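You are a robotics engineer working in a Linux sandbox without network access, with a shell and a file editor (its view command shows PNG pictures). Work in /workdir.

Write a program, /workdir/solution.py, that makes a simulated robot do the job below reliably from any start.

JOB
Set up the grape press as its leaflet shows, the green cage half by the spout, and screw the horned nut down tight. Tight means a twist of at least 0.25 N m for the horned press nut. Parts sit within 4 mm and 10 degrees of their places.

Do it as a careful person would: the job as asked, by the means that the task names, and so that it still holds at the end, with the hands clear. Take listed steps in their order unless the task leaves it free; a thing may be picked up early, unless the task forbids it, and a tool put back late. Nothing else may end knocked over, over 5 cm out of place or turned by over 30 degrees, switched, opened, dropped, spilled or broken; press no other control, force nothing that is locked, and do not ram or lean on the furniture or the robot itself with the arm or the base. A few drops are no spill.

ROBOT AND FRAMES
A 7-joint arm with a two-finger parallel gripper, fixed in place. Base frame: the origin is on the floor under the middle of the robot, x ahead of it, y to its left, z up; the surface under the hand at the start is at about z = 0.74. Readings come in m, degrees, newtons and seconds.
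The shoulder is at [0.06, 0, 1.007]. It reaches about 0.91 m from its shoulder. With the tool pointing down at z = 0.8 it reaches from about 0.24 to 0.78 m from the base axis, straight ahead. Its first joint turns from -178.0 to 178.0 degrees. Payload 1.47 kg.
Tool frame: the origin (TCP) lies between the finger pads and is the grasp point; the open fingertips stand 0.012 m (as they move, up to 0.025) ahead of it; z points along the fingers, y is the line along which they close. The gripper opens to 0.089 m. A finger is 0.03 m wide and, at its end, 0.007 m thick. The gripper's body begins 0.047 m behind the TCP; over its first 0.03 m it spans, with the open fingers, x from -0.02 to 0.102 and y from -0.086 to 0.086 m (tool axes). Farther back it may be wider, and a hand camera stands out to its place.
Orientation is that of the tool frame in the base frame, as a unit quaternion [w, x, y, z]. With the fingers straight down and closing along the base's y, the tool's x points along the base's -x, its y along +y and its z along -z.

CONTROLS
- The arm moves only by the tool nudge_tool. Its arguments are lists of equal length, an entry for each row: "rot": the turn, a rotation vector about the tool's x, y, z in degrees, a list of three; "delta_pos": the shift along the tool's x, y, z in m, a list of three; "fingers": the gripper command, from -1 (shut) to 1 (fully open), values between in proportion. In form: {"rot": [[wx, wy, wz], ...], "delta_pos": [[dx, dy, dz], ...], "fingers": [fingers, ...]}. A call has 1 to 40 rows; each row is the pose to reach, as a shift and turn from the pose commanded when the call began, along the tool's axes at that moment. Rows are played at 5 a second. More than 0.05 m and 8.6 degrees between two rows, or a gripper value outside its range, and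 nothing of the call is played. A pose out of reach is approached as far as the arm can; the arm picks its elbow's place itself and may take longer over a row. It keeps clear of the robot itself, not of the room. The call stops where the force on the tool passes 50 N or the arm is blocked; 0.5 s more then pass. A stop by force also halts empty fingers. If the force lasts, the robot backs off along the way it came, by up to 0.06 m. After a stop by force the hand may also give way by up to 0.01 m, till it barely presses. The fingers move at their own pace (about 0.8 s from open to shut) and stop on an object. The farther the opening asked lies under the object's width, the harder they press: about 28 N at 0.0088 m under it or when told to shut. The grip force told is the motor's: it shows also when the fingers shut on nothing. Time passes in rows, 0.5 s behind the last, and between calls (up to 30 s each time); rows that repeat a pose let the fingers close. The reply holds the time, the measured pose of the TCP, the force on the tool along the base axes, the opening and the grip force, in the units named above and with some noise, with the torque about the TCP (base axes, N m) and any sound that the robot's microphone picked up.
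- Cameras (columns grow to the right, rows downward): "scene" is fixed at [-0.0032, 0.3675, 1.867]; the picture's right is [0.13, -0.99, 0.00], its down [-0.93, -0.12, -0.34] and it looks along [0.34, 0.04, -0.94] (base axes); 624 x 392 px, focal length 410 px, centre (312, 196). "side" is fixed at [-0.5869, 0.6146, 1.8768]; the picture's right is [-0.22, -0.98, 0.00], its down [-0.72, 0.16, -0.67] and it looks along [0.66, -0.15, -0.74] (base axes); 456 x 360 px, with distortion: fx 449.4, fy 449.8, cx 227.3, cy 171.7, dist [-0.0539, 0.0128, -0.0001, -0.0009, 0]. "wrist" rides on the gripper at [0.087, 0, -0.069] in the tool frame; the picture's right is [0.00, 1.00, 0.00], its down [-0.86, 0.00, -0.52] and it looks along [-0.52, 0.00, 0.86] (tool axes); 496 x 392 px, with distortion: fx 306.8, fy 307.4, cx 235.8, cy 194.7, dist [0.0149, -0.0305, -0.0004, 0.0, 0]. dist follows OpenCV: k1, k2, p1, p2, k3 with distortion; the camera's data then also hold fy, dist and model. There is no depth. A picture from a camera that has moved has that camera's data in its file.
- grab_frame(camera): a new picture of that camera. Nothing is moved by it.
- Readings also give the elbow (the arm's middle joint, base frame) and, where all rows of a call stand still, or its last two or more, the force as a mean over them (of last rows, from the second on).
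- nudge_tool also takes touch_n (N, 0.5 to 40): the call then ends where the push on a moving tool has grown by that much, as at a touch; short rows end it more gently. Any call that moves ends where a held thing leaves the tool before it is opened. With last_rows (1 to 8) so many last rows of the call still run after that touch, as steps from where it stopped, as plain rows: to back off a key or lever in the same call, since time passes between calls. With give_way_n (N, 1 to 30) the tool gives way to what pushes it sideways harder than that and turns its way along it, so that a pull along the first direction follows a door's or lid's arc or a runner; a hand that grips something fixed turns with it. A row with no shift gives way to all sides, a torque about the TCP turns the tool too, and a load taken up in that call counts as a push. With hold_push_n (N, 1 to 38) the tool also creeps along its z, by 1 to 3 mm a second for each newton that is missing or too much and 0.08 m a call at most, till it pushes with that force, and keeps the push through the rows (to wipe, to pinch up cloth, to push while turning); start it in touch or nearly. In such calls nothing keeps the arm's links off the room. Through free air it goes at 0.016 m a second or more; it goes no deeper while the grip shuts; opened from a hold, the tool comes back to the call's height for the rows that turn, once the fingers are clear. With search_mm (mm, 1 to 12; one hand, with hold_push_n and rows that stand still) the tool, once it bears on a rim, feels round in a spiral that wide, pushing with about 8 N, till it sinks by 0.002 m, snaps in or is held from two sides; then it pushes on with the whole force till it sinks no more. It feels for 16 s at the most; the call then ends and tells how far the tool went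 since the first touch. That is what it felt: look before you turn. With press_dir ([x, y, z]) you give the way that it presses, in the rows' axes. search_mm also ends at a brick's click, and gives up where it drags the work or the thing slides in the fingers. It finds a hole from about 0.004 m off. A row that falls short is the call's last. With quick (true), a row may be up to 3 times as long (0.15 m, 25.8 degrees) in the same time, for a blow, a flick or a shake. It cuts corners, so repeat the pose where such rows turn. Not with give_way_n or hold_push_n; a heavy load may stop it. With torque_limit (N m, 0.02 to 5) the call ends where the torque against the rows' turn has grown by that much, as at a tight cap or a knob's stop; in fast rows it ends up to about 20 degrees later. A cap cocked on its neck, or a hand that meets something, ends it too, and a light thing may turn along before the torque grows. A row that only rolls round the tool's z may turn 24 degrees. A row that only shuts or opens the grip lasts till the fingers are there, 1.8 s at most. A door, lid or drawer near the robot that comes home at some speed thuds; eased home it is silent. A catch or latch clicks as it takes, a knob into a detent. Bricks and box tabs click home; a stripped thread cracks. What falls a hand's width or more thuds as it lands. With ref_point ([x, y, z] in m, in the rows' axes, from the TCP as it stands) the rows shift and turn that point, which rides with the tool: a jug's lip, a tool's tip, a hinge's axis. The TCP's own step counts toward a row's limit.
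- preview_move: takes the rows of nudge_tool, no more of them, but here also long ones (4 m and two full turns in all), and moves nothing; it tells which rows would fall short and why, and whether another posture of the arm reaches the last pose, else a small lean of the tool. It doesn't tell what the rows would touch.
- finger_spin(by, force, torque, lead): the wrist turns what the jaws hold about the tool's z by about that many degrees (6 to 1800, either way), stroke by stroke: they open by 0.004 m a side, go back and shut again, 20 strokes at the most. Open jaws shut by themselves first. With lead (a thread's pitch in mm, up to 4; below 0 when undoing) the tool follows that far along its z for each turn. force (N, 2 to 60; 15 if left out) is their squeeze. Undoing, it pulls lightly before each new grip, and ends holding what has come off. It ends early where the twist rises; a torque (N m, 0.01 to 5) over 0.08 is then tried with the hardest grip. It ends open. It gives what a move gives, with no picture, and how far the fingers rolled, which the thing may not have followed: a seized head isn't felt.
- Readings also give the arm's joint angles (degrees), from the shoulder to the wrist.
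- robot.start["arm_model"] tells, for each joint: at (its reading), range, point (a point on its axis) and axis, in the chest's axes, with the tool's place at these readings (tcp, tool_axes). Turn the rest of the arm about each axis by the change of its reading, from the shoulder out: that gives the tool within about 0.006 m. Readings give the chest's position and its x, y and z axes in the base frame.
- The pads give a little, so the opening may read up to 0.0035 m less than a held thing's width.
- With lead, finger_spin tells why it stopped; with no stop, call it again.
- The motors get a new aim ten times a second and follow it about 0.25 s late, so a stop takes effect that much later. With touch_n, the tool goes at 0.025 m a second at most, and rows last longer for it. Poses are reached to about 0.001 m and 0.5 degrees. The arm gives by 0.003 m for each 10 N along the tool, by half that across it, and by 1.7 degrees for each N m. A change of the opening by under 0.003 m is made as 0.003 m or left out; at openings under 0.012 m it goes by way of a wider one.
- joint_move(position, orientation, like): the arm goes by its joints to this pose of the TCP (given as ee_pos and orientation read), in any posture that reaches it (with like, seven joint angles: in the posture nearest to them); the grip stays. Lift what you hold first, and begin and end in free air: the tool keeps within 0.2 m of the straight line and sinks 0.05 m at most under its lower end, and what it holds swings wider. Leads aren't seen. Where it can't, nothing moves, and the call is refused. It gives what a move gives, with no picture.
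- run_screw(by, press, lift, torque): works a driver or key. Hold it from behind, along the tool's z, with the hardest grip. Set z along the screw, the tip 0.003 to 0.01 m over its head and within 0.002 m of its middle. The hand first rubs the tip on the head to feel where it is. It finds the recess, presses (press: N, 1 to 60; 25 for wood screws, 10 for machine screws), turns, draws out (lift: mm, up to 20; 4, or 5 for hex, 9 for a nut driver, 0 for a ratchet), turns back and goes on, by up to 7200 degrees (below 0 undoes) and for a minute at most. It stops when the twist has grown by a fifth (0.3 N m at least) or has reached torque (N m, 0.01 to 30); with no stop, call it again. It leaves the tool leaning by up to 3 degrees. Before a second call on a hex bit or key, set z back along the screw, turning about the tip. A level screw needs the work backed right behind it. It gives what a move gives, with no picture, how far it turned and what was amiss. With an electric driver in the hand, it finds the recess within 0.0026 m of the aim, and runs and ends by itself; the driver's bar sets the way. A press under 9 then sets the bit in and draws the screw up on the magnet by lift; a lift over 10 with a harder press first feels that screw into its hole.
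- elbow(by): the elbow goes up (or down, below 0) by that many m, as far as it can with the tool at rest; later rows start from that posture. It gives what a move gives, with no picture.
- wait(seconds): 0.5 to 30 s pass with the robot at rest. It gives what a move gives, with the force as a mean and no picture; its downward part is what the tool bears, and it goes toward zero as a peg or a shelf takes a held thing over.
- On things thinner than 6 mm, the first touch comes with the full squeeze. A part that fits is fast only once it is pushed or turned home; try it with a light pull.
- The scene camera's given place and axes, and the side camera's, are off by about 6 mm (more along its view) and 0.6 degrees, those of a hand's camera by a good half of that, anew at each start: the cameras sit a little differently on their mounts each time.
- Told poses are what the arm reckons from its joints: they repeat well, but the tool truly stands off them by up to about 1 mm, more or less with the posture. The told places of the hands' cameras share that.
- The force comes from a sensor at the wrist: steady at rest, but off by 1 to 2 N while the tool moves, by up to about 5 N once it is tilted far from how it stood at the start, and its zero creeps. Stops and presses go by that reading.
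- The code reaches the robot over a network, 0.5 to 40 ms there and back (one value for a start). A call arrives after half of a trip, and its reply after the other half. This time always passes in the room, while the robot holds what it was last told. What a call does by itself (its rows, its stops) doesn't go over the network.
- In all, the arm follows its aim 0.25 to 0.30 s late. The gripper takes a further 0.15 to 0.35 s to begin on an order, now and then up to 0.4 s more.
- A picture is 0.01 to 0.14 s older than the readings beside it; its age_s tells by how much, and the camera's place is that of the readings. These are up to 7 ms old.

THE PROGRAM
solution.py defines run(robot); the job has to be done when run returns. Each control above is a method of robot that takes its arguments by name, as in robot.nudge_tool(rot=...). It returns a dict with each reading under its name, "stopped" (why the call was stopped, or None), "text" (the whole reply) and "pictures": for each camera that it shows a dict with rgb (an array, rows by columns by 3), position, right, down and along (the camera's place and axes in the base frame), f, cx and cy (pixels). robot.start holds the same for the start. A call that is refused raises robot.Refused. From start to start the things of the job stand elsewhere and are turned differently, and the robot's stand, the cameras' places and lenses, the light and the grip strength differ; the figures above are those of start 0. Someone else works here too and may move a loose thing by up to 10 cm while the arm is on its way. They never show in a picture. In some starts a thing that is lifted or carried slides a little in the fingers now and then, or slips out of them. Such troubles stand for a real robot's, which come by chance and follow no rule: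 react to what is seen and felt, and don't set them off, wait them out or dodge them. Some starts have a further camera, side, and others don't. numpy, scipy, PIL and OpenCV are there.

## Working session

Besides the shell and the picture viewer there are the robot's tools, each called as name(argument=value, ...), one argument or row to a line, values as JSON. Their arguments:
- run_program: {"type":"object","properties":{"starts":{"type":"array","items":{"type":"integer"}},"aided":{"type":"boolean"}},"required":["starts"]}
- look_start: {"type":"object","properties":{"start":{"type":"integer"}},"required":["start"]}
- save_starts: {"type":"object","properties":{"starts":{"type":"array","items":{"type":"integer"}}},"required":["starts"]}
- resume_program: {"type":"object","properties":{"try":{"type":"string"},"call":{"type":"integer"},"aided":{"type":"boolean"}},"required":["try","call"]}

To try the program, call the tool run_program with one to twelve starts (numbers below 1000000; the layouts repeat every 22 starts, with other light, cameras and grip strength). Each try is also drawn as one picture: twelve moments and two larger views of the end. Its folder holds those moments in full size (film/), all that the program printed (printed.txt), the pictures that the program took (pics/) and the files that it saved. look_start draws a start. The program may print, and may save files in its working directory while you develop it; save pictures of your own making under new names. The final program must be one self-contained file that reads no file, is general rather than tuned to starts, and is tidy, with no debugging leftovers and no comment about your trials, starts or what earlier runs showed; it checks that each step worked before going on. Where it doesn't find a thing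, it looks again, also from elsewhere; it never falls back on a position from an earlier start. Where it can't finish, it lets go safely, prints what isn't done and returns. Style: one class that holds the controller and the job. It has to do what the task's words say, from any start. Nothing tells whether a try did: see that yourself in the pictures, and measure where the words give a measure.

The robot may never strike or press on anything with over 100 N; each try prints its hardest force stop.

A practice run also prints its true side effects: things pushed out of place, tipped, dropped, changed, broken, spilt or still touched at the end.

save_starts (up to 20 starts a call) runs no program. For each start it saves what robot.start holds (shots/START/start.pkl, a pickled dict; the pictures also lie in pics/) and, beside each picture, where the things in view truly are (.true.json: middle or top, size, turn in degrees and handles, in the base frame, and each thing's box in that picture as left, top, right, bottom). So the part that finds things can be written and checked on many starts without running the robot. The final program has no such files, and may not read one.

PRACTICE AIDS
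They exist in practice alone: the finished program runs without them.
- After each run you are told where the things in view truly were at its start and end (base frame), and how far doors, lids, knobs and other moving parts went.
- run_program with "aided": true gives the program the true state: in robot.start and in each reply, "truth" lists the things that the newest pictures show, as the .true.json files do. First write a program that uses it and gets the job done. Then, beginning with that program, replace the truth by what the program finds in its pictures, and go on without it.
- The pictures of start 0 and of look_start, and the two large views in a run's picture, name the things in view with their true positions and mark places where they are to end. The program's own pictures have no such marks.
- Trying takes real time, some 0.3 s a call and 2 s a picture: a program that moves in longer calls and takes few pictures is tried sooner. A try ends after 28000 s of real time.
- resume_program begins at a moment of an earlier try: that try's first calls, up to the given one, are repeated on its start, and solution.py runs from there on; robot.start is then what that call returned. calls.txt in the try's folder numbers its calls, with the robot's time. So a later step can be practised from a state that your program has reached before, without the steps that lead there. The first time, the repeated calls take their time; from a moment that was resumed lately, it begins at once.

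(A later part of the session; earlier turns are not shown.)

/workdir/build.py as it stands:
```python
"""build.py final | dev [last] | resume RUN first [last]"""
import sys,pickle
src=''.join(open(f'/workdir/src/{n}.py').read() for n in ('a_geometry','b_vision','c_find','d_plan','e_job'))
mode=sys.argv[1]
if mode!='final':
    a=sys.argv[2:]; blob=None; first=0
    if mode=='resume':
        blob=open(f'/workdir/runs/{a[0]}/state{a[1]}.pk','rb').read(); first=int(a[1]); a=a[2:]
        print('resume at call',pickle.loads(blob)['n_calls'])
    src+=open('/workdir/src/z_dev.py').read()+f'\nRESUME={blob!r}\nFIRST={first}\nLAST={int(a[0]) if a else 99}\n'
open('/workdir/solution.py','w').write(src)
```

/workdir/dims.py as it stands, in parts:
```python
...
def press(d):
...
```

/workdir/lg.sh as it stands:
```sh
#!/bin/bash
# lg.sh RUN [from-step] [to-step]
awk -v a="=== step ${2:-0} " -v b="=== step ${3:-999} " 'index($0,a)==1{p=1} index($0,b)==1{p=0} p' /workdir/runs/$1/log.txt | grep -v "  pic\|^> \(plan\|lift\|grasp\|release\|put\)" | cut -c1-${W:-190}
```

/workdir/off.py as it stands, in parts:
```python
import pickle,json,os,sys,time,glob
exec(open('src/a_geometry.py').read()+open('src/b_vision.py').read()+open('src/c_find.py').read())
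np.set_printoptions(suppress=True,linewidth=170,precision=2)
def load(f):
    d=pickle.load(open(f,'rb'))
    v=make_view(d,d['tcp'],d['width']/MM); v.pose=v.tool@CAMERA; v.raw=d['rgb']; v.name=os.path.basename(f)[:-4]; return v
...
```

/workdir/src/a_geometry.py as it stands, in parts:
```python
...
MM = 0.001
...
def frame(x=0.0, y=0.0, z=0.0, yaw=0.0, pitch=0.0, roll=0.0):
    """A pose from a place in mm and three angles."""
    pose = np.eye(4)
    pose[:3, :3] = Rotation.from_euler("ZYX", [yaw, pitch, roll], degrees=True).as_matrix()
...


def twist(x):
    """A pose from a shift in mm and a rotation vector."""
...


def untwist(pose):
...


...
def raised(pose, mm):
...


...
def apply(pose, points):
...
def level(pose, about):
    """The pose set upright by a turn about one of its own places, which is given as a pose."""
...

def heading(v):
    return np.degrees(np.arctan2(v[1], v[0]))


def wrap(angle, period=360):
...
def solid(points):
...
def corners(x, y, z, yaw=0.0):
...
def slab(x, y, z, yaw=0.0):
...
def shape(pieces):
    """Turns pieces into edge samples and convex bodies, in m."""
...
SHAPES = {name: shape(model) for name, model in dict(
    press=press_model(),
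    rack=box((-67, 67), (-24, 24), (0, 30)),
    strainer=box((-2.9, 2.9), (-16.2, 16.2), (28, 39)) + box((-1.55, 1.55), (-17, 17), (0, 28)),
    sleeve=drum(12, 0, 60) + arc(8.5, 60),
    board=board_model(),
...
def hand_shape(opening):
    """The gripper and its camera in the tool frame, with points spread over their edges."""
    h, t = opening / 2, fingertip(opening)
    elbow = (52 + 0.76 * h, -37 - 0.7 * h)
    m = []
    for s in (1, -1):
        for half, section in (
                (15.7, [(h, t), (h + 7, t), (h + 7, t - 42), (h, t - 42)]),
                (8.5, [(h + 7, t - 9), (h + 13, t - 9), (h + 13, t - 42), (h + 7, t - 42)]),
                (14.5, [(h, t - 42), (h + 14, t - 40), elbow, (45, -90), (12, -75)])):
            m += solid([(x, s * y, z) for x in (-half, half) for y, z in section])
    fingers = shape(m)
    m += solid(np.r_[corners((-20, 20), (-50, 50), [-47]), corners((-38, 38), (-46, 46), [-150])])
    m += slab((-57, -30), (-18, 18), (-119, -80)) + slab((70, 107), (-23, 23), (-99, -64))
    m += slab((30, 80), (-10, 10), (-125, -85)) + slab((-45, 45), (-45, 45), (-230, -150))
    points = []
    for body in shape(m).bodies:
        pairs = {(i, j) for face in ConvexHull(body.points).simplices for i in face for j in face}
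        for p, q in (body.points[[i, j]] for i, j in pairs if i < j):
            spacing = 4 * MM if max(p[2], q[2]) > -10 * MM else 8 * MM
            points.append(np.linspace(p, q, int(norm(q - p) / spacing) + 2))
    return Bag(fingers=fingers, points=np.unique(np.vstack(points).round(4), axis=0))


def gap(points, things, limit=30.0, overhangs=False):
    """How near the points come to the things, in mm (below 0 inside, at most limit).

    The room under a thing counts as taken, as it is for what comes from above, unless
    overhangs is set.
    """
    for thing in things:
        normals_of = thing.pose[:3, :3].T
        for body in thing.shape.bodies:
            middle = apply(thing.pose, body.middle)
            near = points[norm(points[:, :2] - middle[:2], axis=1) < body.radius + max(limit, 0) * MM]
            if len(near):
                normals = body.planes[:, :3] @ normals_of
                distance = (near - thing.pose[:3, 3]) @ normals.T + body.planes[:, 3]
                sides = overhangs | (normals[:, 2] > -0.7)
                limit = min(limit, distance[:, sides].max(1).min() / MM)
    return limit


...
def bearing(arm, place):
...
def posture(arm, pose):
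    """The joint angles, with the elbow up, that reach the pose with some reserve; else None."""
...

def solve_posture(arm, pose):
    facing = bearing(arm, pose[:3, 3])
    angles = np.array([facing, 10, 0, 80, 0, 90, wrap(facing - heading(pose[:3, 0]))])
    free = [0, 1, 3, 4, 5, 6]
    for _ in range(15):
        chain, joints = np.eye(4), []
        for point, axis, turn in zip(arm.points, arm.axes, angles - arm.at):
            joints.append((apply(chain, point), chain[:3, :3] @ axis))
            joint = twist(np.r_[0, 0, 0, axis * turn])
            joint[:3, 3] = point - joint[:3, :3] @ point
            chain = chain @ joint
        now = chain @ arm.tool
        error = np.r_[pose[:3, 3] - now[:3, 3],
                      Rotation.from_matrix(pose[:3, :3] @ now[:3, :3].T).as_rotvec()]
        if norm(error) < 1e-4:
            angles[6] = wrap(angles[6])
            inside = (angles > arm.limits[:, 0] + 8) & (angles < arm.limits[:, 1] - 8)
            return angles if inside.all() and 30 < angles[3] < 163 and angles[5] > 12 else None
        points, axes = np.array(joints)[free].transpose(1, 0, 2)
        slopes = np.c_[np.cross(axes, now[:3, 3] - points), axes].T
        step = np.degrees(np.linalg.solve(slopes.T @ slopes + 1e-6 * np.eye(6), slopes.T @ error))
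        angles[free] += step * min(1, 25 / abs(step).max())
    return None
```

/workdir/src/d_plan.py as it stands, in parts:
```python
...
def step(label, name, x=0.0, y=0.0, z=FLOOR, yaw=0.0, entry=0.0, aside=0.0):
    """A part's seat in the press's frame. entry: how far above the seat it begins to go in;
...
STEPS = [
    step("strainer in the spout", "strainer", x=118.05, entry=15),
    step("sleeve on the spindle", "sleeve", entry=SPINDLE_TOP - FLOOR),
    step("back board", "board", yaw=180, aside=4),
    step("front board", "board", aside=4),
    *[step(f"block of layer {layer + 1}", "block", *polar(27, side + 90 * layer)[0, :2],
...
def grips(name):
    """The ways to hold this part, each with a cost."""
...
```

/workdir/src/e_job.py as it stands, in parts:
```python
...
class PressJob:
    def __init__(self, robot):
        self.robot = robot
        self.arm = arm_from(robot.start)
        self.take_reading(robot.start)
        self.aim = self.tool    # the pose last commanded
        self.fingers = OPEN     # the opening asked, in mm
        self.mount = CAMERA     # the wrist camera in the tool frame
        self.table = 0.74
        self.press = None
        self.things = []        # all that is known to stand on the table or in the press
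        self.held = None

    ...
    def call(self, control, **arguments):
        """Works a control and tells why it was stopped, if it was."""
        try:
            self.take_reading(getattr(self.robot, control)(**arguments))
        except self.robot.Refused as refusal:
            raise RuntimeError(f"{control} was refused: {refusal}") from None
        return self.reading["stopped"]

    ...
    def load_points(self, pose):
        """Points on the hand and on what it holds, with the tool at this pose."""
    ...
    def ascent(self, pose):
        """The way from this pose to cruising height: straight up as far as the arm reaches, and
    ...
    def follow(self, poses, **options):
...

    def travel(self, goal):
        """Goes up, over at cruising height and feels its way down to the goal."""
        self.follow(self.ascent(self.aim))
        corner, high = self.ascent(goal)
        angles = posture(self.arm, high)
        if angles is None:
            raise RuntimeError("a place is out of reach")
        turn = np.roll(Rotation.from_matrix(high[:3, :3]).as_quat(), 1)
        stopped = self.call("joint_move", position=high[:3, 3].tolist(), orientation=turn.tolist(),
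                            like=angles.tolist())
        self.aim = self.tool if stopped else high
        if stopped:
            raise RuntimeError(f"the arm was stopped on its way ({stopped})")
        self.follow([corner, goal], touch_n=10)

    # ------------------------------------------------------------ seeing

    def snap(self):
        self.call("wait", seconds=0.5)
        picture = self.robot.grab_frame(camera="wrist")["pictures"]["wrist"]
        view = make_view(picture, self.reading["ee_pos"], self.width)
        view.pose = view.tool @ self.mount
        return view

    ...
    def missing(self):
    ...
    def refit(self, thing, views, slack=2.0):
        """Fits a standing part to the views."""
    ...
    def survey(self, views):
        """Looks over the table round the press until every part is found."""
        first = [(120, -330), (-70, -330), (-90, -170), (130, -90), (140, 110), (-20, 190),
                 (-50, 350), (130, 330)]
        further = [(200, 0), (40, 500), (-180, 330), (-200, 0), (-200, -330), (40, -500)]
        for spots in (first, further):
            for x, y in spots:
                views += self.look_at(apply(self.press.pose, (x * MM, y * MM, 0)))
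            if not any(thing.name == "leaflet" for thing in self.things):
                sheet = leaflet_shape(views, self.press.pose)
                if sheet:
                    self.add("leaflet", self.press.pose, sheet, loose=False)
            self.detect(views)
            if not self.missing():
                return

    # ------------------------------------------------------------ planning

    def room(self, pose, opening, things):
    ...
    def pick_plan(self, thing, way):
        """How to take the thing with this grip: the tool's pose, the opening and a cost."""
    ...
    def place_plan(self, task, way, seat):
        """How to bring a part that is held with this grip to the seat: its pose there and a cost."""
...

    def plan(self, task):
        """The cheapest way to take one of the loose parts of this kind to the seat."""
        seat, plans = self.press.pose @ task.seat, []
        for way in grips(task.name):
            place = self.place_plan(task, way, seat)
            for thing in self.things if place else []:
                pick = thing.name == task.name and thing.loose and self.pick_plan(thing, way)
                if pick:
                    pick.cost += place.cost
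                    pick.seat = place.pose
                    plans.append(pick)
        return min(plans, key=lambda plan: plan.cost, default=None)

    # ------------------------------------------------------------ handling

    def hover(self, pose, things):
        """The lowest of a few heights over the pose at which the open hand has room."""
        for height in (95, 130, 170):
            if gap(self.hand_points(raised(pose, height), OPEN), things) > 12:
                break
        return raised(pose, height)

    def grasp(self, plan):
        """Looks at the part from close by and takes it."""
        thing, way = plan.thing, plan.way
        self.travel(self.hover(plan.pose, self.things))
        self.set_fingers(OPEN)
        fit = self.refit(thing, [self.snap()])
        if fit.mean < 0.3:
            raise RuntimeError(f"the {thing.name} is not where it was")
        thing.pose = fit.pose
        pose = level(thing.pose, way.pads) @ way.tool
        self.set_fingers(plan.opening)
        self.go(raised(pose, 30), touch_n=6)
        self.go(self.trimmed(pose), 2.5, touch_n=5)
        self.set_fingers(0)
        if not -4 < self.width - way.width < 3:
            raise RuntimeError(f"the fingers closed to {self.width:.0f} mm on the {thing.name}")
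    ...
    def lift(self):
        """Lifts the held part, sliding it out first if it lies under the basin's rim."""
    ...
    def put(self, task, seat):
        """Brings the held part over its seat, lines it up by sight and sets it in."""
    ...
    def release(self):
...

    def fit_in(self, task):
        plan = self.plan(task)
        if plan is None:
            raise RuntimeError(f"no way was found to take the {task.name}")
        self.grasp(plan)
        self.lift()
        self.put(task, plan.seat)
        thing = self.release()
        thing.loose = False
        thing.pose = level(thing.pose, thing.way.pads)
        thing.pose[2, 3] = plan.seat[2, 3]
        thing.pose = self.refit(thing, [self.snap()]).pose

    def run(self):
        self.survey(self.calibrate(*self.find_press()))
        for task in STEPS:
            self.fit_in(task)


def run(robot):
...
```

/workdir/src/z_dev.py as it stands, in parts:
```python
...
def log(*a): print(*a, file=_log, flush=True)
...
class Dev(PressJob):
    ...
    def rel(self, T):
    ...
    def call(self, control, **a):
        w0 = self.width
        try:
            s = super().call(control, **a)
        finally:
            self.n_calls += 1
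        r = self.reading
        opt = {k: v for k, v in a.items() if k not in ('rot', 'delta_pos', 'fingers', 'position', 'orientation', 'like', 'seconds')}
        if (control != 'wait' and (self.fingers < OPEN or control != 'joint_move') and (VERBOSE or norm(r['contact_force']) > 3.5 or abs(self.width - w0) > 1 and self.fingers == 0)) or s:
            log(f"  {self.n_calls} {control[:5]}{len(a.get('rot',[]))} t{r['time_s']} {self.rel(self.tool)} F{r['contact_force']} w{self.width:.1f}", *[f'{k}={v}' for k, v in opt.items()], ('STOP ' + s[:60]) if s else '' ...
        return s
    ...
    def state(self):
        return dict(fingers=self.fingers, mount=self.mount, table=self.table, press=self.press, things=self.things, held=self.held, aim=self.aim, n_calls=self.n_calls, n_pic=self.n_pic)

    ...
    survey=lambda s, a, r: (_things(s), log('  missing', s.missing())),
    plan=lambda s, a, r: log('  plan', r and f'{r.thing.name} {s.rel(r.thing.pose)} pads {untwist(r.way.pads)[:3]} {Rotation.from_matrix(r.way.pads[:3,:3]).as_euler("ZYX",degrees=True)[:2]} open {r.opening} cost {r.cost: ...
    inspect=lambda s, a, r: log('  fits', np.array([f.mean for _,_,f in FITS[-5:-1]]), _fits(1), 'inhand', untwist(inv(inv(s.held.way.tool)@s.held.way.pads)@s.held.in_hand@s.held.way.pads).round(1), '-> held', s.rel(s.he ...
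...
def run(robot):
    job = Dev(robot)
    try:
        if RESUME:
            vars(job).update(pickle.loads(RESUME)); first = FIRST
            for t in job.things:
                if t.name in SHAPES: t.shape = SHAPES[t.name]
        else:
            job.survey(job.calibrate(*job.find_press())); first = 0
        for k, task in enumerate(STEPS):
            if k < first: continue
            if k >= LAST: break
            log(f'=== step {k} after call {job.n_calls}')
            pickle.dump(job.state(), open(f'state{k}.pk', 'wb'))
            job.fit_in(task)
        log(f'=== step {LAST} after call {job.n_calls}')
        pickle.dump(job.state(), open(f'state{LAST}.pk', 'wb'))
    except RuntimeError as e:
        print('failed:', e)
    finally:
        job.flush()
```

```bash
cd /workdir && python3 - <<'E'
s=open('src/a_geometry.py').read()
old=s[s.index('    m += solid(np.r_[corners((-20, 20)'):s.index('def gap(')]
new='''    m += solid(np.r_[corners((-22, 31), (-51, 51), [-44]), corners((-39, 39), (-47, 47), [-150])])
    m += slab((-59, -30), (-19, 19), (-119, -78)) + slab((70, 108), (-23, 23), (-99, -63))
    m += slab((30, 80), (-12, 12), (-125, -77)) + slab((-45, 45), (-45, 45), (-230, -150))
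    points = []
    for body in shape(m).bodies:
        spacing = 4 * MM if body.points[:, 2].max() > -10 * MM else 9 * MM
        for a, b, c in body.points[ConvexHull(body.points).simplices]:
            for end in between(b, c, spacing):
                points.append(between(a, end, spacing))
    points = np.vstack([*(body.points for body in fingers.bodies), *points])
    cells = np.where(points[:, 2:] > -20 * MM, 2.5 * MM, 7 * MM)
    return Bag(fingers=fingers, points=points[np.unique(points // cells, axis=0, return_index=True)[1]])


'''
s=s.replace(old,new)
s=s.replace('''def heading(v):''','''def between(p, q, spacing):
    return np.linspace(p, q, int(norm(q - p) / spacing) + 2)


def heading(v):''')
s=s.replace("with points spread over their edges.","with points spread over their faces.")
open('src/a_geometry.py','w').write(s)
s=open('src/e_job.py').read()
old=s[s.index('    def plan(self'):s.index('    # ------------------------------------------------------------ handling')]
new='''    def plan(self, task):
        """The cheapest way to take a loose part of this kind to its seat or, if no grip serves
        both ends, to a spot on the table from which one does."""
        seat = self.press.pose @ task.seat
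        parts = [thing for thing in self.things if thing.name == task.name and thing.loose]
        ends = [(way, self.place_plan(task, way, seat)) for way in grips(task.name)]
        ends = sorted((end for end in ends if end[1]), key=lambda end: end[0].cost + end[1].cost)
        plans = []
        for way, place in ends:
            for pick in filter(None, (self.pick_plan(part, way) for part in parts)):
                plans.append(Bag(pick=pick, task=task, seat=place.pose, cost=pick.cost + place.cost))
        if plans:
            return min(plans, key=lambda plan: plan.cost)
        picks = filter(None, (self.pick_plan(part, way) for part in parts for way in grips(task.name)))
        for pick in sorted(picks, key=lambda pick: pick.cost)[:4]:
            for pose in self.free_spots(pick.thing):
                there = Bag(name=task.name, pose=pose)
                tries = (self.pick_plan(there, way) for way in [pick.way] + [way for way, _ in ends[:2]])
                if next(tries) and any(tries):
                    return Bag(pick=pick, task=step(task.label, task.name), seat=pose)
        raise RuntimeError(f"no way was found to take the {task.name} to its place")

    def free_spots(self, thing):
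        """Poses on the table with room round the part, those in easy reach first."""
        points = thing.shape.points
        middle = np.r_[(points.min(0) + points.max(0))[:2] / 2, 0] / MM
        spots = [self.press.pose @ frame(x, y) for x in range(-120, 241, 30) for y in range(-420, 421, 30)]
        spots.sort(key=lambda spot: abs(norm((spot[:3, 3] - self.arm.points[0])[:2]) - 0.5))
        for spot in spots:
            for yaw in range(0, 360, 30) if gap(spot[None, :3, 3], self.things, 40) >= 40 else ():
                pose = spot @ frame(yaw=yaw) @ frame(*-middle)
                outline_points = apply(pose, np.r_[points, thing.shape.edges[:, :3]])
                inside = (outline_points[:, :2] @ self.area[:, :2].T + self.area[:, 2]).max() < 0
                if inside and gap(outline_points, self.things) > 20:
                    yield pose

'''
s=s.replace(old,new)
s=s.replace('''            if not self.missing():
                return
''','''            if not self.missing():
                break
        known = [apply(t.pose, t.shape.points)[:, :2] for t in self.things if t.name != "leaflet"]
        self.area = ConvexHull(np.vstack(known)).equations
''')
s=s.replace('''        self.press = None
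''','''        self.press = None
        self.area = None        # the bounds of the table top that is known
''')
old=s[s.index('    def fit_in'):s.index('    def run(self')]
new='''    def fit_in(self, task):
        for _ in range(3):
            plan = self.plan(task)
            self.grasp(plan.pick)
            self.lift()
            self.put(plan.task, plan.seat)
            thing = self.release()
            thing.pose = level(thing.pose, thing.way.pads)
            thing.pose[2, 3] = plan.seat[2, 3]
            thing.pose = self.refit(thing, [self.snap()]).pose
            if plan.task is task:
                thing.loose = False
                return

'''
s=s.replace(old,new)
open('src/e_job.py','w').write(s)
s=open('src/z_dev.py').read()
s=s.replace("aim=self.aim, n_calls","aim=self.aim, area=self.area, n_calls")
s=s.replace('''f'{r.thing.name} {s.rel(r.thing.pose)} pads {untwist(r.way.pads)[:3]} {Rotation.from_matrix(r.way.pads[:3,:3]).as_euler("ZYX",degrees=True)[:2]} open {r.opening} cost {r.cost:.1f} seat {s.rel(r.seat)}')''',
'''f'{s.rel(r.pick.thing.pose)} pads {untwist(r.pick.way.pads)[:3]} {Rotation.from_matrix(r.pick.way.pads[:3,:3]).as_euler("ZYX",degrees=True)[:2]} tcp {untwist(r.pick.way.tool)[2]:.1f} open {r.pick.opening} cost {getattr(r,"cost",-1):.1f} seat {s.rel(r.seat)}')''')
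s=s.replace('''            for t in job.things:
''','''            if job.area is None: job.area = ConvexHull(np.vstack([apply(t.pose, t.shape.points)[:, :2] for t in job.things if t.name != "leaflet"])).equations
            for t in job.things:
''')
open('src/z_dev.py','w').write(s)
E
python3 -c "
exec(open('/workdir/src/a_geometry.py').read())
import time; t=time.time(); print(len(hand_shape(30).points), time.time()-t)"; python3 build.py resume 015_start0 3 16
```

```text
3399 0.02324652671813965
resume at call 141
```

resume_program(
  try="015_start0",
  call=141,
)

```text
start 0: the program ran to its end; ended at 311 s after 15 calls; force stops 0; side effects: wj moon1 is still touched; picture: runs/018_start0/film.png
truly, at the start (base frame, m): black-banded cage half middle [0.285, 0.693, 0.781], turned -76.0 degrees; green-banded cage half middle [0.151, 0.603, 0.781], turned -45.0 degrees; half-moon board middle [0.539, 0.393, 0.756], turned -65.0 degrees; half-moon board middle [0.719, 0.216, 0.756], turned -58.0 degrees; press block middle [0.436, 0.305, 0.752], turned 73.0 degrees; press block middle [0.489, 0.25, 0.752], turned 43.0 degrees; press block middle [0.544, 0.226, 0.752], turned 39.0 degrees; press block middle [0.564, 0.179, 0.752], turned 48.0 degrees; press block middle [0.606, 0.136, 0.752], turned 39.0 degrees; press block middle [0.666, 0.088, 0.752], turned 68.0 degrees; spindle sleeve middle [0.263, 0.254, 0.77], turned -52.0 degrees; red pressure plate middle [0.11, 0.519, 0.75], turned -48.0 degrees; brass thrust ring middle [0.198, 0.416, 0.744], turned -34.0 degrees; cage pin middle [0.428, 0.144, 0.779], turned -45.0 degrees; cage pin middle [0.459, 0.114, 0.779], turned -45.0 degrees; brass spout strainer middle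 [0.495, 0.078, 0.775], turned 45.0 degrees
truly, at the end (base frame, m): black-banded cage half middle [0.285, 0.693, 0.781], turned -76.0 degrees; green-banded cage half middle [0.151, 0.603, 0.781], turned -45.0 degrees; half-moon board middle [0.399, 0.471, 0.793], turned -45.0 degrees; half-moon board middle [0.719, 0.217, 0.991], turned -58.0 degrees; press block middle [0.436, 0.305, 0.752], turned 73.0 degrees; press block middle [0.489, 0.25, 0.752], turned 43.0 degrees; press block middle [0.544, 0.226, 0.752], turned 39.0 degrees; press block middle [0.564, 0.179, 0.752], turned 48.0 degrees; press block middle [0.606, 0.136, 0.752], turned 39.0 degrees; press block middle [0.666, 0.088, 0.752], turned 68.0 degrees; spindle sleeve middle [0.376, 0.446, 0.806], turned -37.0 degrees; red pressure plate middle [0.11, 0.519, 0.75], turned -48.0 degrees; brass thrust ring middle [0.198, 0.416, 0.744], turned -34.0 degrees; cage pin middle [0.428, 0.144, 0.779], turned -45.0 degrees; cage pin middle [0.459, 0.114, 0.779], turned -45.0 degrees; brass spout strainer middle [0.291, 0.362, 0.795], turned -45.0 degrees
failed: joint_move was refused: it found no way there; nothing moved
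```

```bash
cd /workdir && ./lg.sh 018_start0 3
```

```text
=== step 3 after call 141
> fit_in front board
  plan [-47.4 398.2 -0.0|167.1 0.0 0.0] pads [42.   0.  29.5] [-90. -38.] tcp 44.0 open 31.6 cost 4.9 seat [-0.0 -0.0 36.2|0.0 0.0 0.0]
  refit board 0.77 n152 [-0.49  0.18 -0.06  0.    0.   -0.03] -> [-46.9 397.9 -0.1|167.1 0.0 0.0]
  151 nudge4 t305.5 [-90.5 396.5 43.8|77.1 -37.9 -179.8] F[-0.2, 0.3, -0.7] w17.9 
! put: joint_move was refused: it found no way there; nothing moved
! fit_in: joint_move was refused: it found no way there; nothing moved
```

```bash
cd /workdir && cat > t4.py <<'E'
import pickle,sys
src=''.join(open(f'/workdir/src/{n}.py').read() for n in ('a_geometry','b_vision','c_find','d_plan','e_job'))
exec(src)
np.set_printoptions(suppress=True,linewidth=170,precision=1)
class R: pass
def job(run,k,s):
    r=R(); r.start=pickle.load(open(f'/workdir/shots/{s%22}/start.pkl','rb'))
    j=PressJob(r); vars(j).update(pickle.load(open(f'/workdir/runs/{run}/state{k}.pk','rb')))
    for t in j.things:
        if t.name in SHAPES: t.shape=SHAPES[t.name]
    return j
E
python3 - <<'E'
exec(open('/workdir/t4.py').read())
j=job('018_start0',3,0)
p=j.plan(STEPS[3])
j.width=18; j.held=p.pick.thing; j.held.in_hand=inv(p.pick.way.tool)
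for T in (p.pick.pose,p.seat@p.pick.way.tool):
    print([posture(j.arm,x) for x in (T,*j.ascent(T))])
E
```

```text
[array([ 29.9,  59.4,   0. ,  62.8, -43.2,  63.9, 109.6]), array([ 31.7,  50.5,   0. ,  42.1, -38. ,  87.6,  91.2]), array([ 31.7,  50.5,   0. ,  42.1, -38. ,  87.6,  91.2])]
[array([  40.7,   22.4,    0. ,  117.9,   48.7,   54.8, -128.8]), array([  38.3,    6. ,    0. ,  107.2,   39.1,   75.9, -109.8]), array([  38.3,    6. ,    0. ,  107.2,   39.1,   75.9, -109.8])]
```

```bash
cd /workdir && python3 - <<'E'
s=open('src/a_geometry.py').read()
old=s[s.index('def solve_posture'):s.index('        error = np.r_[pose[:3, 3] - now')]
new='''def forward(arm, angles):
    """The tool's pose at these joint angles, and a point and the axis of each joint."""
    chain, joints = np.eye(4), []
    for point, axis, turn in zip(arm.points, arm.axes, angles - arm.at):
        joints.append((apply(chain, point), chain[:3, :3] @ axis))
        joint = twist(np.r_[0, 0, 0, axis * turn])
        joint[:3, 3] = point - joint[:3, :3] @ point
        chain = chain @ joint
    return chain @ arm.tool, np.array(joints)


def solve_posture(arm, pose):
    facing = bearing(arm, pose[:3, 3])
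    angles = np.array([facing, 10, 0, 80, 0, 90, wrap(facing - heading(pose[:3, 0]))])
    free = [0, 1, 3, 4, 5, 6]
    for _ in range(15):
        now, joints = forward(arm, angles)
'''
s=s.replace(old,new).replace("np.array(joints)[free].transpose","joints[free].transpose")
open('src/a_geometry.py','w').write(s)
s=open('src/e_job.py').read()
old=s[s.index('    def travel'):s.index('    # ------------------------------------------------------------ seeing')]
new='''    def swing(self, goal, splits=3):
        """Goes to a high pose by the joints; a way that would dip too low is split and raised."""
        angles = posture(self.arm, goal)
        if angles is None:
            raise RuntimeError("a place is out of reach")
        way = [forward(self.arm, a)[0] for a in np.linspace(self.reading["joint angles"], angles, 11)]
        turn = np.roll(Rotation.from_matrix(goal[:3, :3]).as_quat(), 1)
        if min(gap(self.load_points(pose), self.things) for pose in way[1:-1]) > 15 or not splits:
            stopped = self.call("joint_move", position=goal[:3, 3].tolist(), orientation=turn.tolist(),
                                like=angles.tolist())
            self.aim = self.tool if stopped else goal
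            if not stopped:
                return
            if stopped != "refused" or not splits:
                raise RuntimeError(f"the arm did not get to its place ({stopped})")
        self.swing(self.ascent(way[5])[1], splits - 1)
        self.swing(goal, splits - 1)

    def travel(self, goal):
        """Goes up, over at cruising height and feels its way down to the goal."""
        self.follow(self.ascent(self.aim))
        corner, high = self.ascent(goal)
        self.swing(high)
        self.follow([corner, goal], touch_n=10)

'''
s=s.replace(old,new)
s=s.replace('''        except self.robot.Refused as refusal:
            raise RuntimeError(f"{control} was refused: {refusal}") from None
''','''        except self.robot.Refused:
            return "refused"
''')
open('src/e_job.py','w').write(s)
E
python3 build.py resume 015_start0 3 16
```

```text
resume at call 141
```

resume_program(
  try="015_start0",
  call=141,
)

```text
start 0: the program ran to its end; ended at 901 s after 326 calls; force stops 0; side effects: none; picture: runs/019_start0/film.png
truly, at the start (base frame, m): black-banded cage half middle [0.285, 0.693, 0.781], turned -76.0 degrees; green-banded cage half middle [0.151, 0.603, 0.781], turned -45.0 degrees; half-moon board middle [0.539, 0.393, 0.756], turned -65.0 degrees; half-moon board middle [0.719, 0.216, 0.756], turned -58.0 degrees; press block middle [0.436, 0.305, 0.752], turned 73.0 degrees; press block middle [0.489, 0.25, 0.752], turned 43.0 degrees; press block middle [0.544, 0.226, 0.752], turned 39.0 degrees; press block middle [0.564, 0.179, 0.752], turned 48.0 degrees; press block middle [0.606, 0.136, 0.752], turned 39.0 degrees; press block middle [0.666, 0.088, 0.752], turned 68.0 degrees; spindle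 sleeve middle [0.263, 0.254, 0.77], turned -52.0 degrees; red pressure plate middle [0.11, 0.519, 0.75], turned -48.0 degrees; brass thrust ring middle [0.198, 0.416, 0.744], turned -34.0 degrees; cage pin middle [0.428, 0.144, 0.779], turned -45.0 degrees; cage pin middle [0.459, 0.114, 0.779], turned -45.0 degrees; brass spout strainer middle [0.495, 0.078, 0.775], turned 45.0 degrees
truly, at the end (base frame, m): black-banded cage half middle [0.402, 0.472, 0.817], turned 135.0 degrees; green-banded cage half middle [0.349, 0.419, 0.817], turned -45.0 degrees; half-moon board middle [0.399, 0.471, 0.793], turned -45.0 degrees; half-moon board middle [0.35, 0.422, 0.793], turned 135.0 degrees; press block middle [0.357, 0.466, 0.85], turned -135.0 degrees; press block middle [0.396, 0.426, 0.802], turned -139.0 degrees; press block middle [0.355, 0.427, 0.826], turned -45.0 degrees; press block middle [0.394, 0.43, 0.85], turned 75.0 degrees; press block middle [0.355, 0.467, 0.802], turned 49.0 degrees; press block middle [0.393, 0.465, 0.826], turned 135.0 degrees; spindle sleeve middle [0.376, 0.446, 0.806], turned -37.0 degrees; red pressure plate middle [0.11, 0.519, 0.75], turned -48.0 degrees; brass thrust ring middle [0.198, 0.416, 0.744], turned -34.0 degrees; cage pin middle [0.446, 0.445, 0.861], turned 20.0 degrees; cage pin middle [0.443, 0.378, 0.833], turned 146.0 degrees; brass spout strainer middle [0.291, 0.362, 0.795], turned -45.0 degrees
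failed: the arm did not get to its place (the held thing left the tool; the commanded pose is now the measured one)
```

```bash
cd /workdir && ./lg.sh 019_start0 3
```

```text
=== step 3 after call 141
> fit_in front board
  plan [-47.4 398.2 -0.0|167.1 0.0 0.0] pads [42.   0.  29.5] [-90. -38.] tcp 44.0 open 31.6 cost 4.9 seat [-0.0 -0.0 36.2|0.0 0.0 0.0]
  refit board 0.78 n152 [-0.32  0.14 -0.05  0.    0.   -0.01] -> [-47.1 398.0 -0.1|167.1 0.0 0.0]
  151 nudge4 t305.7 [-90.3 396.6 44.3|77.2 -37.9 179.8] F[0.3, 0.5, -0.5] w17.9 
  156 joint0 t311.2 [-89.4 395.9 280.1|77.3 -37.9 179.9] F[-0.1, 0.6, -1.3] w17.9 STOP refused
  fits [0.65 0.66 0.56 0.37] press 0.76 n264 [0.14 0.47 0.02 0.   0.   0.  ] inhand [-0.3  0.   0.6 -0.2  0.3  0.3] -> held [4.3 -0.1 234.9|-0.4 -0.3 -0.2]
  fits [0.59 0.58 0.46 0.31] press 0.76 n363 [0.15 0.41 0.26 0.   0.   0.  ] inhand [-0.3  0.1  0.2 -0.2  0.2  0.2] -> held [3.5 0.2 46.6|-0.2 0.1 0.1]
  166 nudge12 t333.4 [42.1 11.5 80.5|-89.7 -37.7 179.8] F[0.1, 0.7, -0.5] w17.9 touch_n=3 STOP stopped in row 12: the force on the tool changed by as much 
  fits [0.61 0.6  0.58 0.34] press 0.80 n344 [0.21 0.57 0.28 0.   0.   0.  ] inhand [-0.2  0.1  0.4 -0.2  0.2  0.2] -> held [-0.1 0.3 36.1|-0.2 0.2 0.1]
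  refit board 0.69 n159 [-0.04 -0.54 -0.16  0.    0.    0.18] -> [-0.1 -0.2 36.0|-0.1 0.0 0.0]
=== step 4 after call 174
> fit_in block of layer 1
  plan [58.2 218.8 -0.3|178.3 0.0 0.0] pads [-40.   0.  20.] [180.   0.] tcp 38.0 open 38 cost 6.2 seat [0.0 28.8 50.2|-4.0 0.0 0.0]
  (plan took 4.2s cpu)
  refit block 0.82 n112 [ 0.31 -0.39  0.02  0.    0.   -0.06] -> [57.9 219.2 -0.3|178.3 0.0 0.0]
  184 nudge4 t372.6 [98.2 218.4 37.9|-1.6 0.0 179.9] F[0.0, 0.7, -0.8] w24.2 
  fits [0.71 0.73 0.55 0.44] press 0.81 n601 [-0.12  0.13 -0.01  0.    0.    0.  ] inhand [-0.9 -0.1  0.5 -0.   1.2 -0.1] -> held [0.5 28.6 233.5|-4.2 1.2 0.1]
  fits [0.61 0.67 0.52 0.48] press 0.70 n354 [0.32 0.4  0.33 0.   0.   0.  ] inhand [-1.7 -0.1  1.8  0.   1.9 -0.1] -> held [0.5 28.7 58.6|-4.2 0.8 -0.0]
  196 nudge12 t396.3 [-41.2 31.9 88.9|175.7 2.1 179.8] F[0.1, 0.3, -0.3] w24.2 touch_n=3 STOP stopped in row 12: the force on the tool changed by as much 
  fits [0.69 0.7  0.67 0.61] press 0.67 n302 [0.32 0.32 0.31 0.   0.   0.  ] inhand [-1.6 -0.   1.7  0.   2.  -0.1] -> held [0.9 28.9 49.4|-4.2 -0.1 0.1]
  refit block 0.76 n112 [-2.13 -0.16 -0.14  0.    0.   -0.09] -> [-1.3 28.8 50.1|-4.3 0.0 0.0]
=== step 5 after call 204
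> fit_in block of layer 1
  plan [55.6 382.3 -0.3|173.9 0.0 0.0] pads [40.  0. 20.] [0. 0.] tcp 38.0 open 38 cost 7.1 seat [-0.0 -28.8 50.2|-176.0 0.0 0.0]
  (plan took 4.3s cpu)
  refit block 0.86 n112 [-0.54 -0.1  -0.04  0.    0.    0.11] -> [56.2 382.4 -0.3|174.0 0.0 0.0]
  214 nudge4 t430.0 [16.5 386.7 37.8|173.8 0.0 179.9] F[0.2, 0.8, -0.5] w24.2 
  fits [0.78 0.77 0.65 0.3 ] press 0.82 n602 [-0.22  0.06 -0.01  0.    0.    0.  ] inhand [-0.4 -0.  -0.5 -0.   0.2 -0.1] -> held [0.2 -27.4 235.4|-176.1 -0.1 -0.1]
  fits [0.58 0.57 0.56 0.25] press 0.72 n394 [0.29 0.19 0.18 0.   0.   0.  ] inhand [-0.2 -0.2 -0.4 -0.  -0.  -0.2] -> held [0.1 -28.9 60.7|-176.1 0.1 -0.1]
  226 nudge12 t453.1 [-40.2 -31.4 88.1|-176.3 0.1 179.8] F[0.4, 0.8, -0.2] w24.2 touch_n=3 STOP stopped in row 12: the force on the tool changed by as much 
  fits [0.52 0.6  0.56 0.36] press 0.68 n341 [0.33 0.37 0.32 0.   0.   0.  ] inhand [-0.2 -0.2  1.7 -0.1 -0.5 -0. ] -> held [0.1 -28.7 48.8|-176.2 0.5 -0.2]
  refit block 0.76 n112 [ 0.71  0.06 -0.12  0.    0.    0.05] -> [-0.8 -28.9 50.1|-176.2 0.0 0.0]
=== step 6 after call 234
> fit_in block of layer 2
  plan [47.2 459.2 -0.4|-156.4 0.0 0.0] pads [40.  0. 20.] [0. 0.] tcp 35.0 open 38 cost 2.6 seat [-27.0 -0.0 74.2|-90.0 0.0 0.0]
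  (plan took 5.2s cpu)
  refit block 0.87 n112 [-0.83  0.15 -0.1   0.    0.   -0.21] -> [48.0 459.4 -0.5|-156.6 0.0 0.0]
  244 nudge4 t488.5 [11.0 443.5 34.4|-156.8 -0.2 -180.0] F[0.5, 1.0, -0.4] w24.2 
  fits [0.75 0.72 0.52 0.17] press 0.77 n662 [ 0.33 -0.13 -0.02  0.    0.    0.  ] inhand [-0.5 -0.  -0.9  0.   0.  -0.1] -> held [-27.1 -0.2 235.8|-89.9 -0.2 -0.2]
  fits [0.67 0.64 0.57 0.22] press 0.68 n422 [0.16 0.28 0.04 0.   0.   0.  ] inhand [-0.6 -0.1 -1.3 -0.   0.3 -0.1] -> held [-27.6 0.1 84.1|-89.9 -0.5 -0.2]
  256 nudge12 t509.2 [-27.5 -41.0 108.8|-90.1 0.3 -180.0] F[0.5, 1.2, 0.2] w24.2 touch_n=3 STOP stopped in row 11: the force on the tool changed by as much 
  fits [0.68 0.66 0.39 0.3 ] press 0.66 n381 [0.18 0.2  0.28 0.   0.   0.  ] inhand [-0.6 -0.2 -1.4 -0.   0.5 -0.2] -> held [-27.3 -0.5 74.9|-89.8 -0.3 0.0]
  refit block 0.77 n112 [ 0.78  0.47 -0.01  0.    0.   -0.16] -> [-26.8 -1.2 74.2|-90.1 0.0 0.0]
=== step 7 after call 264
> fit_in block of layer 2
  plan [35.4 274.8 -0.4|174.3 0.0 0.0] pads [-40.   0.  20.] [180.   0.] tcp 35.0 open 38 cost 2.5 seat [27.0 -0.0 74.2|90.0 0.0 0.0]
  (plan took 4.7s cpu)
  refit block 0.84 n112 [-0.02 -0.42  0.06  0.    0.   -0.22] -> [35.5 275.2 -0.4|174.1 0.0 0.0]
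  274 nudge4 t547.2 [74.7 271.0 34.8|-5.8 0.1 -180.0] F[0.5, 0.8, -0.5] w24.2 
  fits [0.81 0.62 0.58 0.19] press 0.76 n659 [ 0.2   0.   -0.19  0.    0.    0.  ] inhand [ 0.2 -0.  -0.7  0.   0.4  0. ] -> held [26.2 0.5 235.9|90.1 0.5 0.1]
  fits [0.72 0.67 0.49 0.28] press 0.71 n504 [ 0.31 -0.05  0.2   0.    0.    0.  ] inhand [ 0.1 -0.1 -0.8 -0.   0.6 -0.1] -> held [27.0 -0.2 84.5|90.2 0.2 -0.1]
  286 nudge12 t571.5 [26.8 -40.1 109.0|-90.0 0.4 -179.9] F[0.4, 1.0, 0.0] w24.2 touch_n=3 STOP stopped in row 12: the force on the tool changed by as much 
  fits [0.66 0.6  0.6  0.29] press 0.69 n487 [0.26 0.04 0.36 0.   0.   0.  ] inhand [ 0.3 -0.3 -0.8 -0.   0.5 -0.2] -> held [27.0 -0.3 74.7|90.2 0.2 -0.1]
  refit block 0.71 n112 [-0.96  0.06 -0.08  0.    0.   -0.22] -> [27.0 -1.2 74.1|90.0 0.0 0.0]
=== step 8 after call 294
> fit_in block of layer 3
  plan [56.2 142.6 -0.1|-152.1 0.0 0.0] pads [-40.   0.  20.] [180.   0.] tcp 35.0 open 38 cost 2.1 seat [-0.0 -27.0 98.2|-0.0 0.0 0.0]
  (plan took 3.4s cpu)
  refit block 0.84 n112 [-0.06 -0.14  0.03  0.    0.    0.03] -> [56.2 142.8 -0.1|-152.1 0.0 0.0]
  304 nudge4 t607.9 [91.2 160.9 35.4|27.7 -0.0 179.8] F[0.3, 0.9, -0.2] w24.2 
  fits [0.81 0.75 0.75 0.46] press 0.82 n601 [-0.12 -0.1  -0.21  0.    0.    0.  ] inhand [-0.4 -0.1  1.3 -0.   1.8 -0. ] -> held [0.1 -27.6 232.9|-0.2 1.8 -0.2]
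  fits [0.58 0.59 0.55 0.45] press 0.75 n465 [0.18 0.24 0.11 0.   0.   0.  ] inhand [-0.8  0.   1.6 -0.   2.4  0.1] -> held [-0.1 -26.6 107.6|-0.2 0.8 -0.1]
  316 nudge12 t628.9 [-42.0 -26.9 135.4|179.9 2.6 180.0] F[0.3, 0.7, -0.1] w24.2 touch_n=3 STOP stopped in row 11: the force on the tool changed by as much 
  fits [0.62 0.63 0.55 0.39] press 0.75 n447 [-0.02  0.15 -0.06  0.    0.    0.  ] inhand [-0.9  0.1  1.7  0.   2.5  0.1] -> held [-0.2 -27.1 98.7|-0.3 -0.0 -0.1]
  refit block 0.83 n112 [-1.48 -0.29 -0.07  0.    0.    0.02] -> [-1.7 -27.3 98.1|-0.3 0.0 0.0]
=== step 9 after call 324
> fit_in block of layer 3
  plan [55.3 322.3 -0.3|-177.1 0.0 0.0] pads [40.  0. 20.] [0. 0.] tcp 35.0 open 38 cost 2.0 seat [0.0 27.0 98.2|180.0 0.0 0.0]
  refit block 0.89 n112 [-0.81 -0.08 -0.09  0.    0.    0.08] -> [56.1 322.4 -0.4|-177.0 0.0 0.0]
  334 nudge4 t660.5 [16.3 319.9 34.9|-177.1 0.3 180.0] F[0.2, 0.9, -0.4] w24.2 
  fits [0.76 0.78 0.18 0.43] press 0.80 n587 [-0.04  0.02  0.03  0.    0.    0.  ] inhand [-0.3  0.  -0.6  0.   0.4 -0.1] -> held [0.4 27.0 236.3|-179.7 0.1 0.2]
  fits [0.61 0.58 0.57 0.27] press 0.77 n435 [0.18 0.13 0.27 0.   0.   0.  ] inhand [-0.1  0.  -0.3  0.  -0.2 -0.1] -> held [-0.2 27.0 108.6|-179.8 0.6 0.2]
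  346 nudge12 t679.9 [-39.9 27.4 133.0|-179.9 0.1 179.8] F[0.3, 0.8, 0.0] w24.2 touch_n=3 STOP stopped in row 12: the force on the tool changed by as much 
  fits [0.55 0.56 0.4  0.38] press 0.77 n421 [0.08 0.27 0.14 0.   0.   0.  ] inhand [ 0.   0.  -0.  -0.  -0.6 -0.1] -> held [0.3 27.6 98.5|-179.8 0.7 -0.1]
  refit block 0.85 n112 [ 0.55  0.09 -0.07  0.    0.    0.12] -> [-0.5 27.5 98.1|-179.7 0.0 0.0]
=== step 10 after call 354
> fit_in black cage half
  plan [-142.7 -220.0 0.3|-30.7 0.0 0.0] pads [76.5  0.  72. ] [90. 15.] tcp 84.5 open 25 cost 3.2 seat [-0.0 -0.0 36.2|180.0 0.0 0.0]
  refit black 0.60 n349 [ 0.13  0.62 -0.06  0.    0.   -0.13] -> [-142.3 -219.5 0.3|-30.8 0.0 0.0]
  364 nudge4 t711.3 [-75.1 -255.6 85.2|59.1 14.9 179.9] F[0.5, 0.6, -0.8] w13.3 
  366 nudge6 t714.0 [-74.3 -256.0 132.8|59.2 14.8 179.8] F[0.5, 0.4, -3.6] w13.7 
  368 nudge6 t716.8 [-74.5 -255.7 319.2|59.2 14.7 179.8] F[0.4, 0.9, -3.5] w13.3 
  369 joint0 t716.8 [-74.5 -255.7 319.2|59.2 14.7 179.8] F[0.4, 0.9, -3.5] w13.3 STOP refused
  370 joint0 t716.8 [-74.5 -255.7 319.2|59.2 14.7 179.8] F[0.4, 0.9, -3.5] w13.3 STOP refused
  373 joint0 t721.0 [-67.1 -123.7 343.8|165.2 -5.4 179.8] F[0.1, 0.5, -2.9] w13.3 STOP refused
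  fits [0.34 0.3  0.34 0.54] press 0.75 n125 [ 0.57 -0.18 -0.01  0.    0.    0.  ] inhand [ 1.3  0.7  8.1  0.1 -2.2 -0.6] -> held [-0.8 3.6 227.6|-179.4 0.3 -1.7]
  fits [0.42 0.42 0.16 0.19] press 0.54 n176 [ 0.45  0.01 -0.11  0.    0.    0.  ] inhand [ 1.4  0.8  8.5 -0.  -1.9 -0.8] -> held [-0.6 0.2 45.5|-179.7 -0.2 0.4]
  382 nudge12 t739.6 [-75.4 -3.3 128.8|-91.1 13.2 179.9] F[0.0, 0.7, -2.4] w13.3 touch_n=3 STOP stopped in row 12: the force on the tool changed by as much 
  fits [0.37 0.36 0.11 0.13] press 0.53 n155 [ 0.21  0.17 -0.11  0.    0.    0.  ] inhand [ 1.   0.8  8.4  0.1 -1.9 -0.6] -> held [0.1 0.0 36.0|179.5 0.1 -0.0]
  refit black 0.60 n314 [-0.3   1.2  -0.23  0.    0.    0.03] -> [0.3 -1.3 36.0|179.6 0.0 0.0]
=== step 11 after call 390
> fit_in green cage half
  plan [10.3 -270.3 0.2|0.0 0.0 0.0] pads [76.5  0.  72. ] [-90.   0.] tcp 85.0 open 25 cost 2.4 seat [-0.0 -0.0 36.2|0.0 0.0 0.0]
  refit green 0.57 n529 [-0.24  0.1   0.02  0.    0.   -0.11] -> [10.1 -270.2 0.2|-0.1 0.0 0.0]
  400 nudge4 t770.8 [86.5 -270.1 85.7|-90.0 -0.0 179.9] F[0.6, 1.4, -0.6] w12.9 
  404 nudge6 t776.4 [87.3 -269.9 319.4|-89.8 0.0 -179.9] F[0.0, 0.9, -3.6] w12.9 
  fits [0.52 0.51 0.47 0.24] press 0.70 n286 [-0.04 -0.27 -0.    0.    0.    0.  ] inhand [ 0.1 -0.8  0.1  0.3 -0.5  0.1] -> held [1.2 0.1 235.2|0.0 -0.3 0.4]
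  fits [0.42 0.42 0.24 0.24] press 0.66 n228 [ 0.32  0.18 -0.21  0.    0.    0.  ] inhand [-0.1 -0.8  0.5  0.3 -0.1 -0.1] -> held [-0.4 -1.0 45.9|0.2 -0.2 -0.3]
  412 nudge12 t793.9 [76.5 0.9 121.8|-90.0 -0.3 179.8] F[0.1, 1.0, -2.7] w12.9 touch_n=3 STOP stopped in row 11: the force on the tool changed by as much 
  fits [0.44 0.43 0.22 0.22] press 0.71 n212 [ 0.43  0.27 -0.29  0.    0.    0.  ] inhand [-0.2 -0.8  0.6  0.3 -0.2 -0.1] -> held [0.8 0.2 36.1|0.2 -0.1 -0.3]
  refit green 0.57 n505 [ 0.09 -0.72  0.08  0.    0.    0.04] -> [0.7 -0.0 36.3|0.2 0.0 0.0]
=== step 12 after call 420
> fit_in first pin
  plan [175.3 294.9 -0.0|134.9 -0.7 -0.8] pads [ 0.  0. 71.] [120.   0.] tcp 89.1 open 30 cost 8.8 seat [0.0 96.0 54.6|-30.0 0.0 0.0]
  (plan took 7.4s cpu)
  refit pin 0.79 n39 [ 0.18 -0.2   0.   -0.11 -0.38  0.  ] -> [175.3 295.2 -0.0|134.9 -1.1 -0.9]
  430 nudge4 t830.1 [175.2 293.7 88.9|-105.1 0.4 179.9] F[0.2, 0.6, -1.1] w16.0 
  fits [0.7  0.54 0.48 0.41] press 0.68 n478 [ 0.1   0.5  -0.15  0.    0.    0.  ] inhand [-0.2 -0.1 -0.8  0.1 -1.3  0. ] -> held [0.3 95.5 235.0|-29.9 -0.3 -0.3]
  fits [0.68 0.62 0.45 0.42] press 0.67 n445 [ 0.08  0.33 -0.09  0.    0.    0.  ] inhand [-0.2 -0.1 -1.2  0.  -1.4  0. ] -> held [-0.3 95.7 111.5|-29.9 -0.0 -0.2]
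  444 nudge14 t859.1 [-0.1 95.7 144.0|90.1 -1.2 -179.9] F[0.4, 0.8, -0.6] w16.0 touch_n=3 STOP stopped in row 11: the force on the tool changed by as much 
  fits [0.67 0.57 0.37 0.22] press 0.59 n383 [0.12 0.17 0.13 0.   0.   0.  ] inhand [-0.  -0.1 -1.4  0.  -1.3  0. ] -> held [-0.3 95.8 56.3|-29.9 0.0 -0.1]
  refit pin 0.51 n37 [-0.43 -0.56  0.01  0.03  0.49  0.  ] -> [-0.9 95.7 54.6|-29.9 0.5 0.0]
=== step 13 after call 452
> fit_in second pin
  plan [176.5 251.6 -0.0|134.9 0.7 -0.1] pads [ 0.  0. 71.] [15.  0.] tcp 89.1 open 30 cost 10.7 seat [-0.0 -96.0 54.6|-135.0 0.0 0.0]
  (plan took 6.3s cpu)
  refit pin 0.79 n39 [-0.04  0.66 -0.    0.7   0.34  0.  ] -> [176.0 251.1 -0.0|134.9 1.0 0.6]
  462 nudge4 t893.6 [175.1 252.7 88.8|150.0 0.0 180.0] F[0.4, 0.9, -0.6] w15.6 
  467 joint0 t901.1 [22.1 16.7 332.1|-144.7 -0.1 -178.4] F[-8.9, 8.9, -4.5] w0.0 STOP the held thing left the tool; the commanded pose is now the 
! put: the arm did not get to its place (the held thing left the tool; the commanded pose is now the measured one)
! fit_in: the arm did not get to its place (the held thing left the tool; the commanded pose is now the measured one)
```

```bash
cd /workdir && python3 - <<'E'
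import cv2,glob
im=cv2.imread('/workdir/runs/019_start0/film.png'); cv2.imwrite('/workdir/v/a.png',im[600:])
E
tail -8 runs/019_start0/calls.txt
```

```text
456 888.7 s nudge_tool
457 891.9 s nudge_tool
458 893.6 s nudge_tool
459 894.8 s nudge_tool
460 896.5 s nudge_tool
461 897.6 s nudge_tool
462 899.5 s nudge_tool
463 901.1 s joint_move
```

View /workdir/v/a.png

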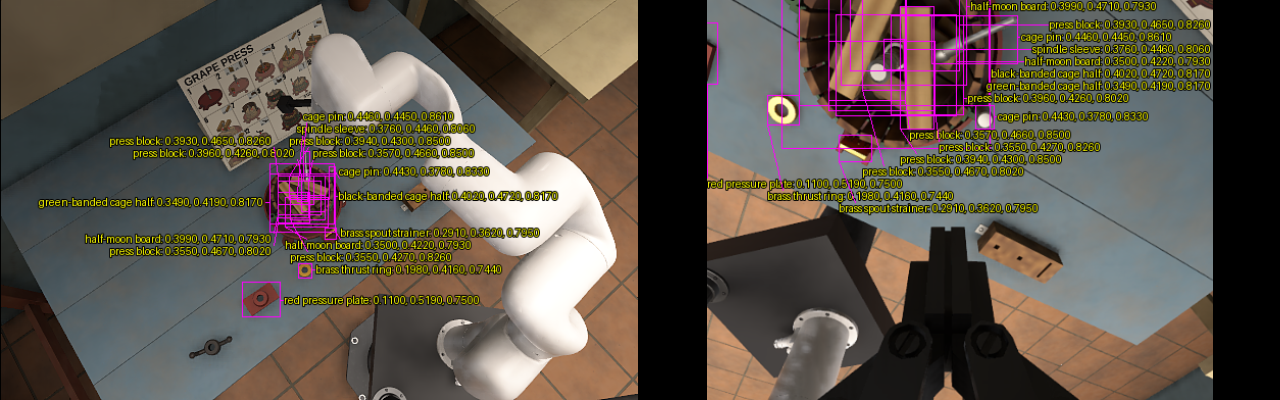

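```bash
cd /workdir && python3 - <<'E'
s=open('src/z_dev.py').read()
s=s.replace('''        try:
            s = super().call(control, **a)
        finally:
            self.n_calls += 1
''','''        s = super().call(control, **a)
        self.n_calls += s != 'refused'
''')
open('src/z_dev.py','w').write(s)
E
cat > sm.py <<'E'
"""sm.py RUNNUMBER: compact summary"""
import sys,glob,re
for d in sorted(glob.glob(f'/workdir/runs/{sys.argv[1]}_start*'),key=lambda d:int(d.split('start')[-1])):
    L=open(d+'/log.txt').read().split('\n'); step='-'; out=[]; last=0
    for l in L:
        if l.startswith('=== step'): step=l.split()[2]; last=0
        if l.startswith('> grasp'): last=0
        m=re.search(r'inhand \[(.*?)\]',l)
        if m:
            v=[float(x) for x in m.group(1).split()]
            n=sum(x*x for x in v[:3])**.5
            if abs(n-last)>2.6 or max(map(abs,v[3:]))>4 and not last: out.append(f's{step} slide {v}')
            last=n
        if l.startswith('! ') and not l.startswith('! fit_in') or l.startswith('# '): out.append(f's{step} {l[:110]}')
        if 'missing' in l and '[]' not in l: out.append(l)
        if l.startswith('  plan') and 'cost -1' in l: out.append(f's{step} staged')
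    print(d.split('/')[-1],'last step',step,'|','; '.join(out))
E
python3 build.py dev 16
```

```text
(no output)
```

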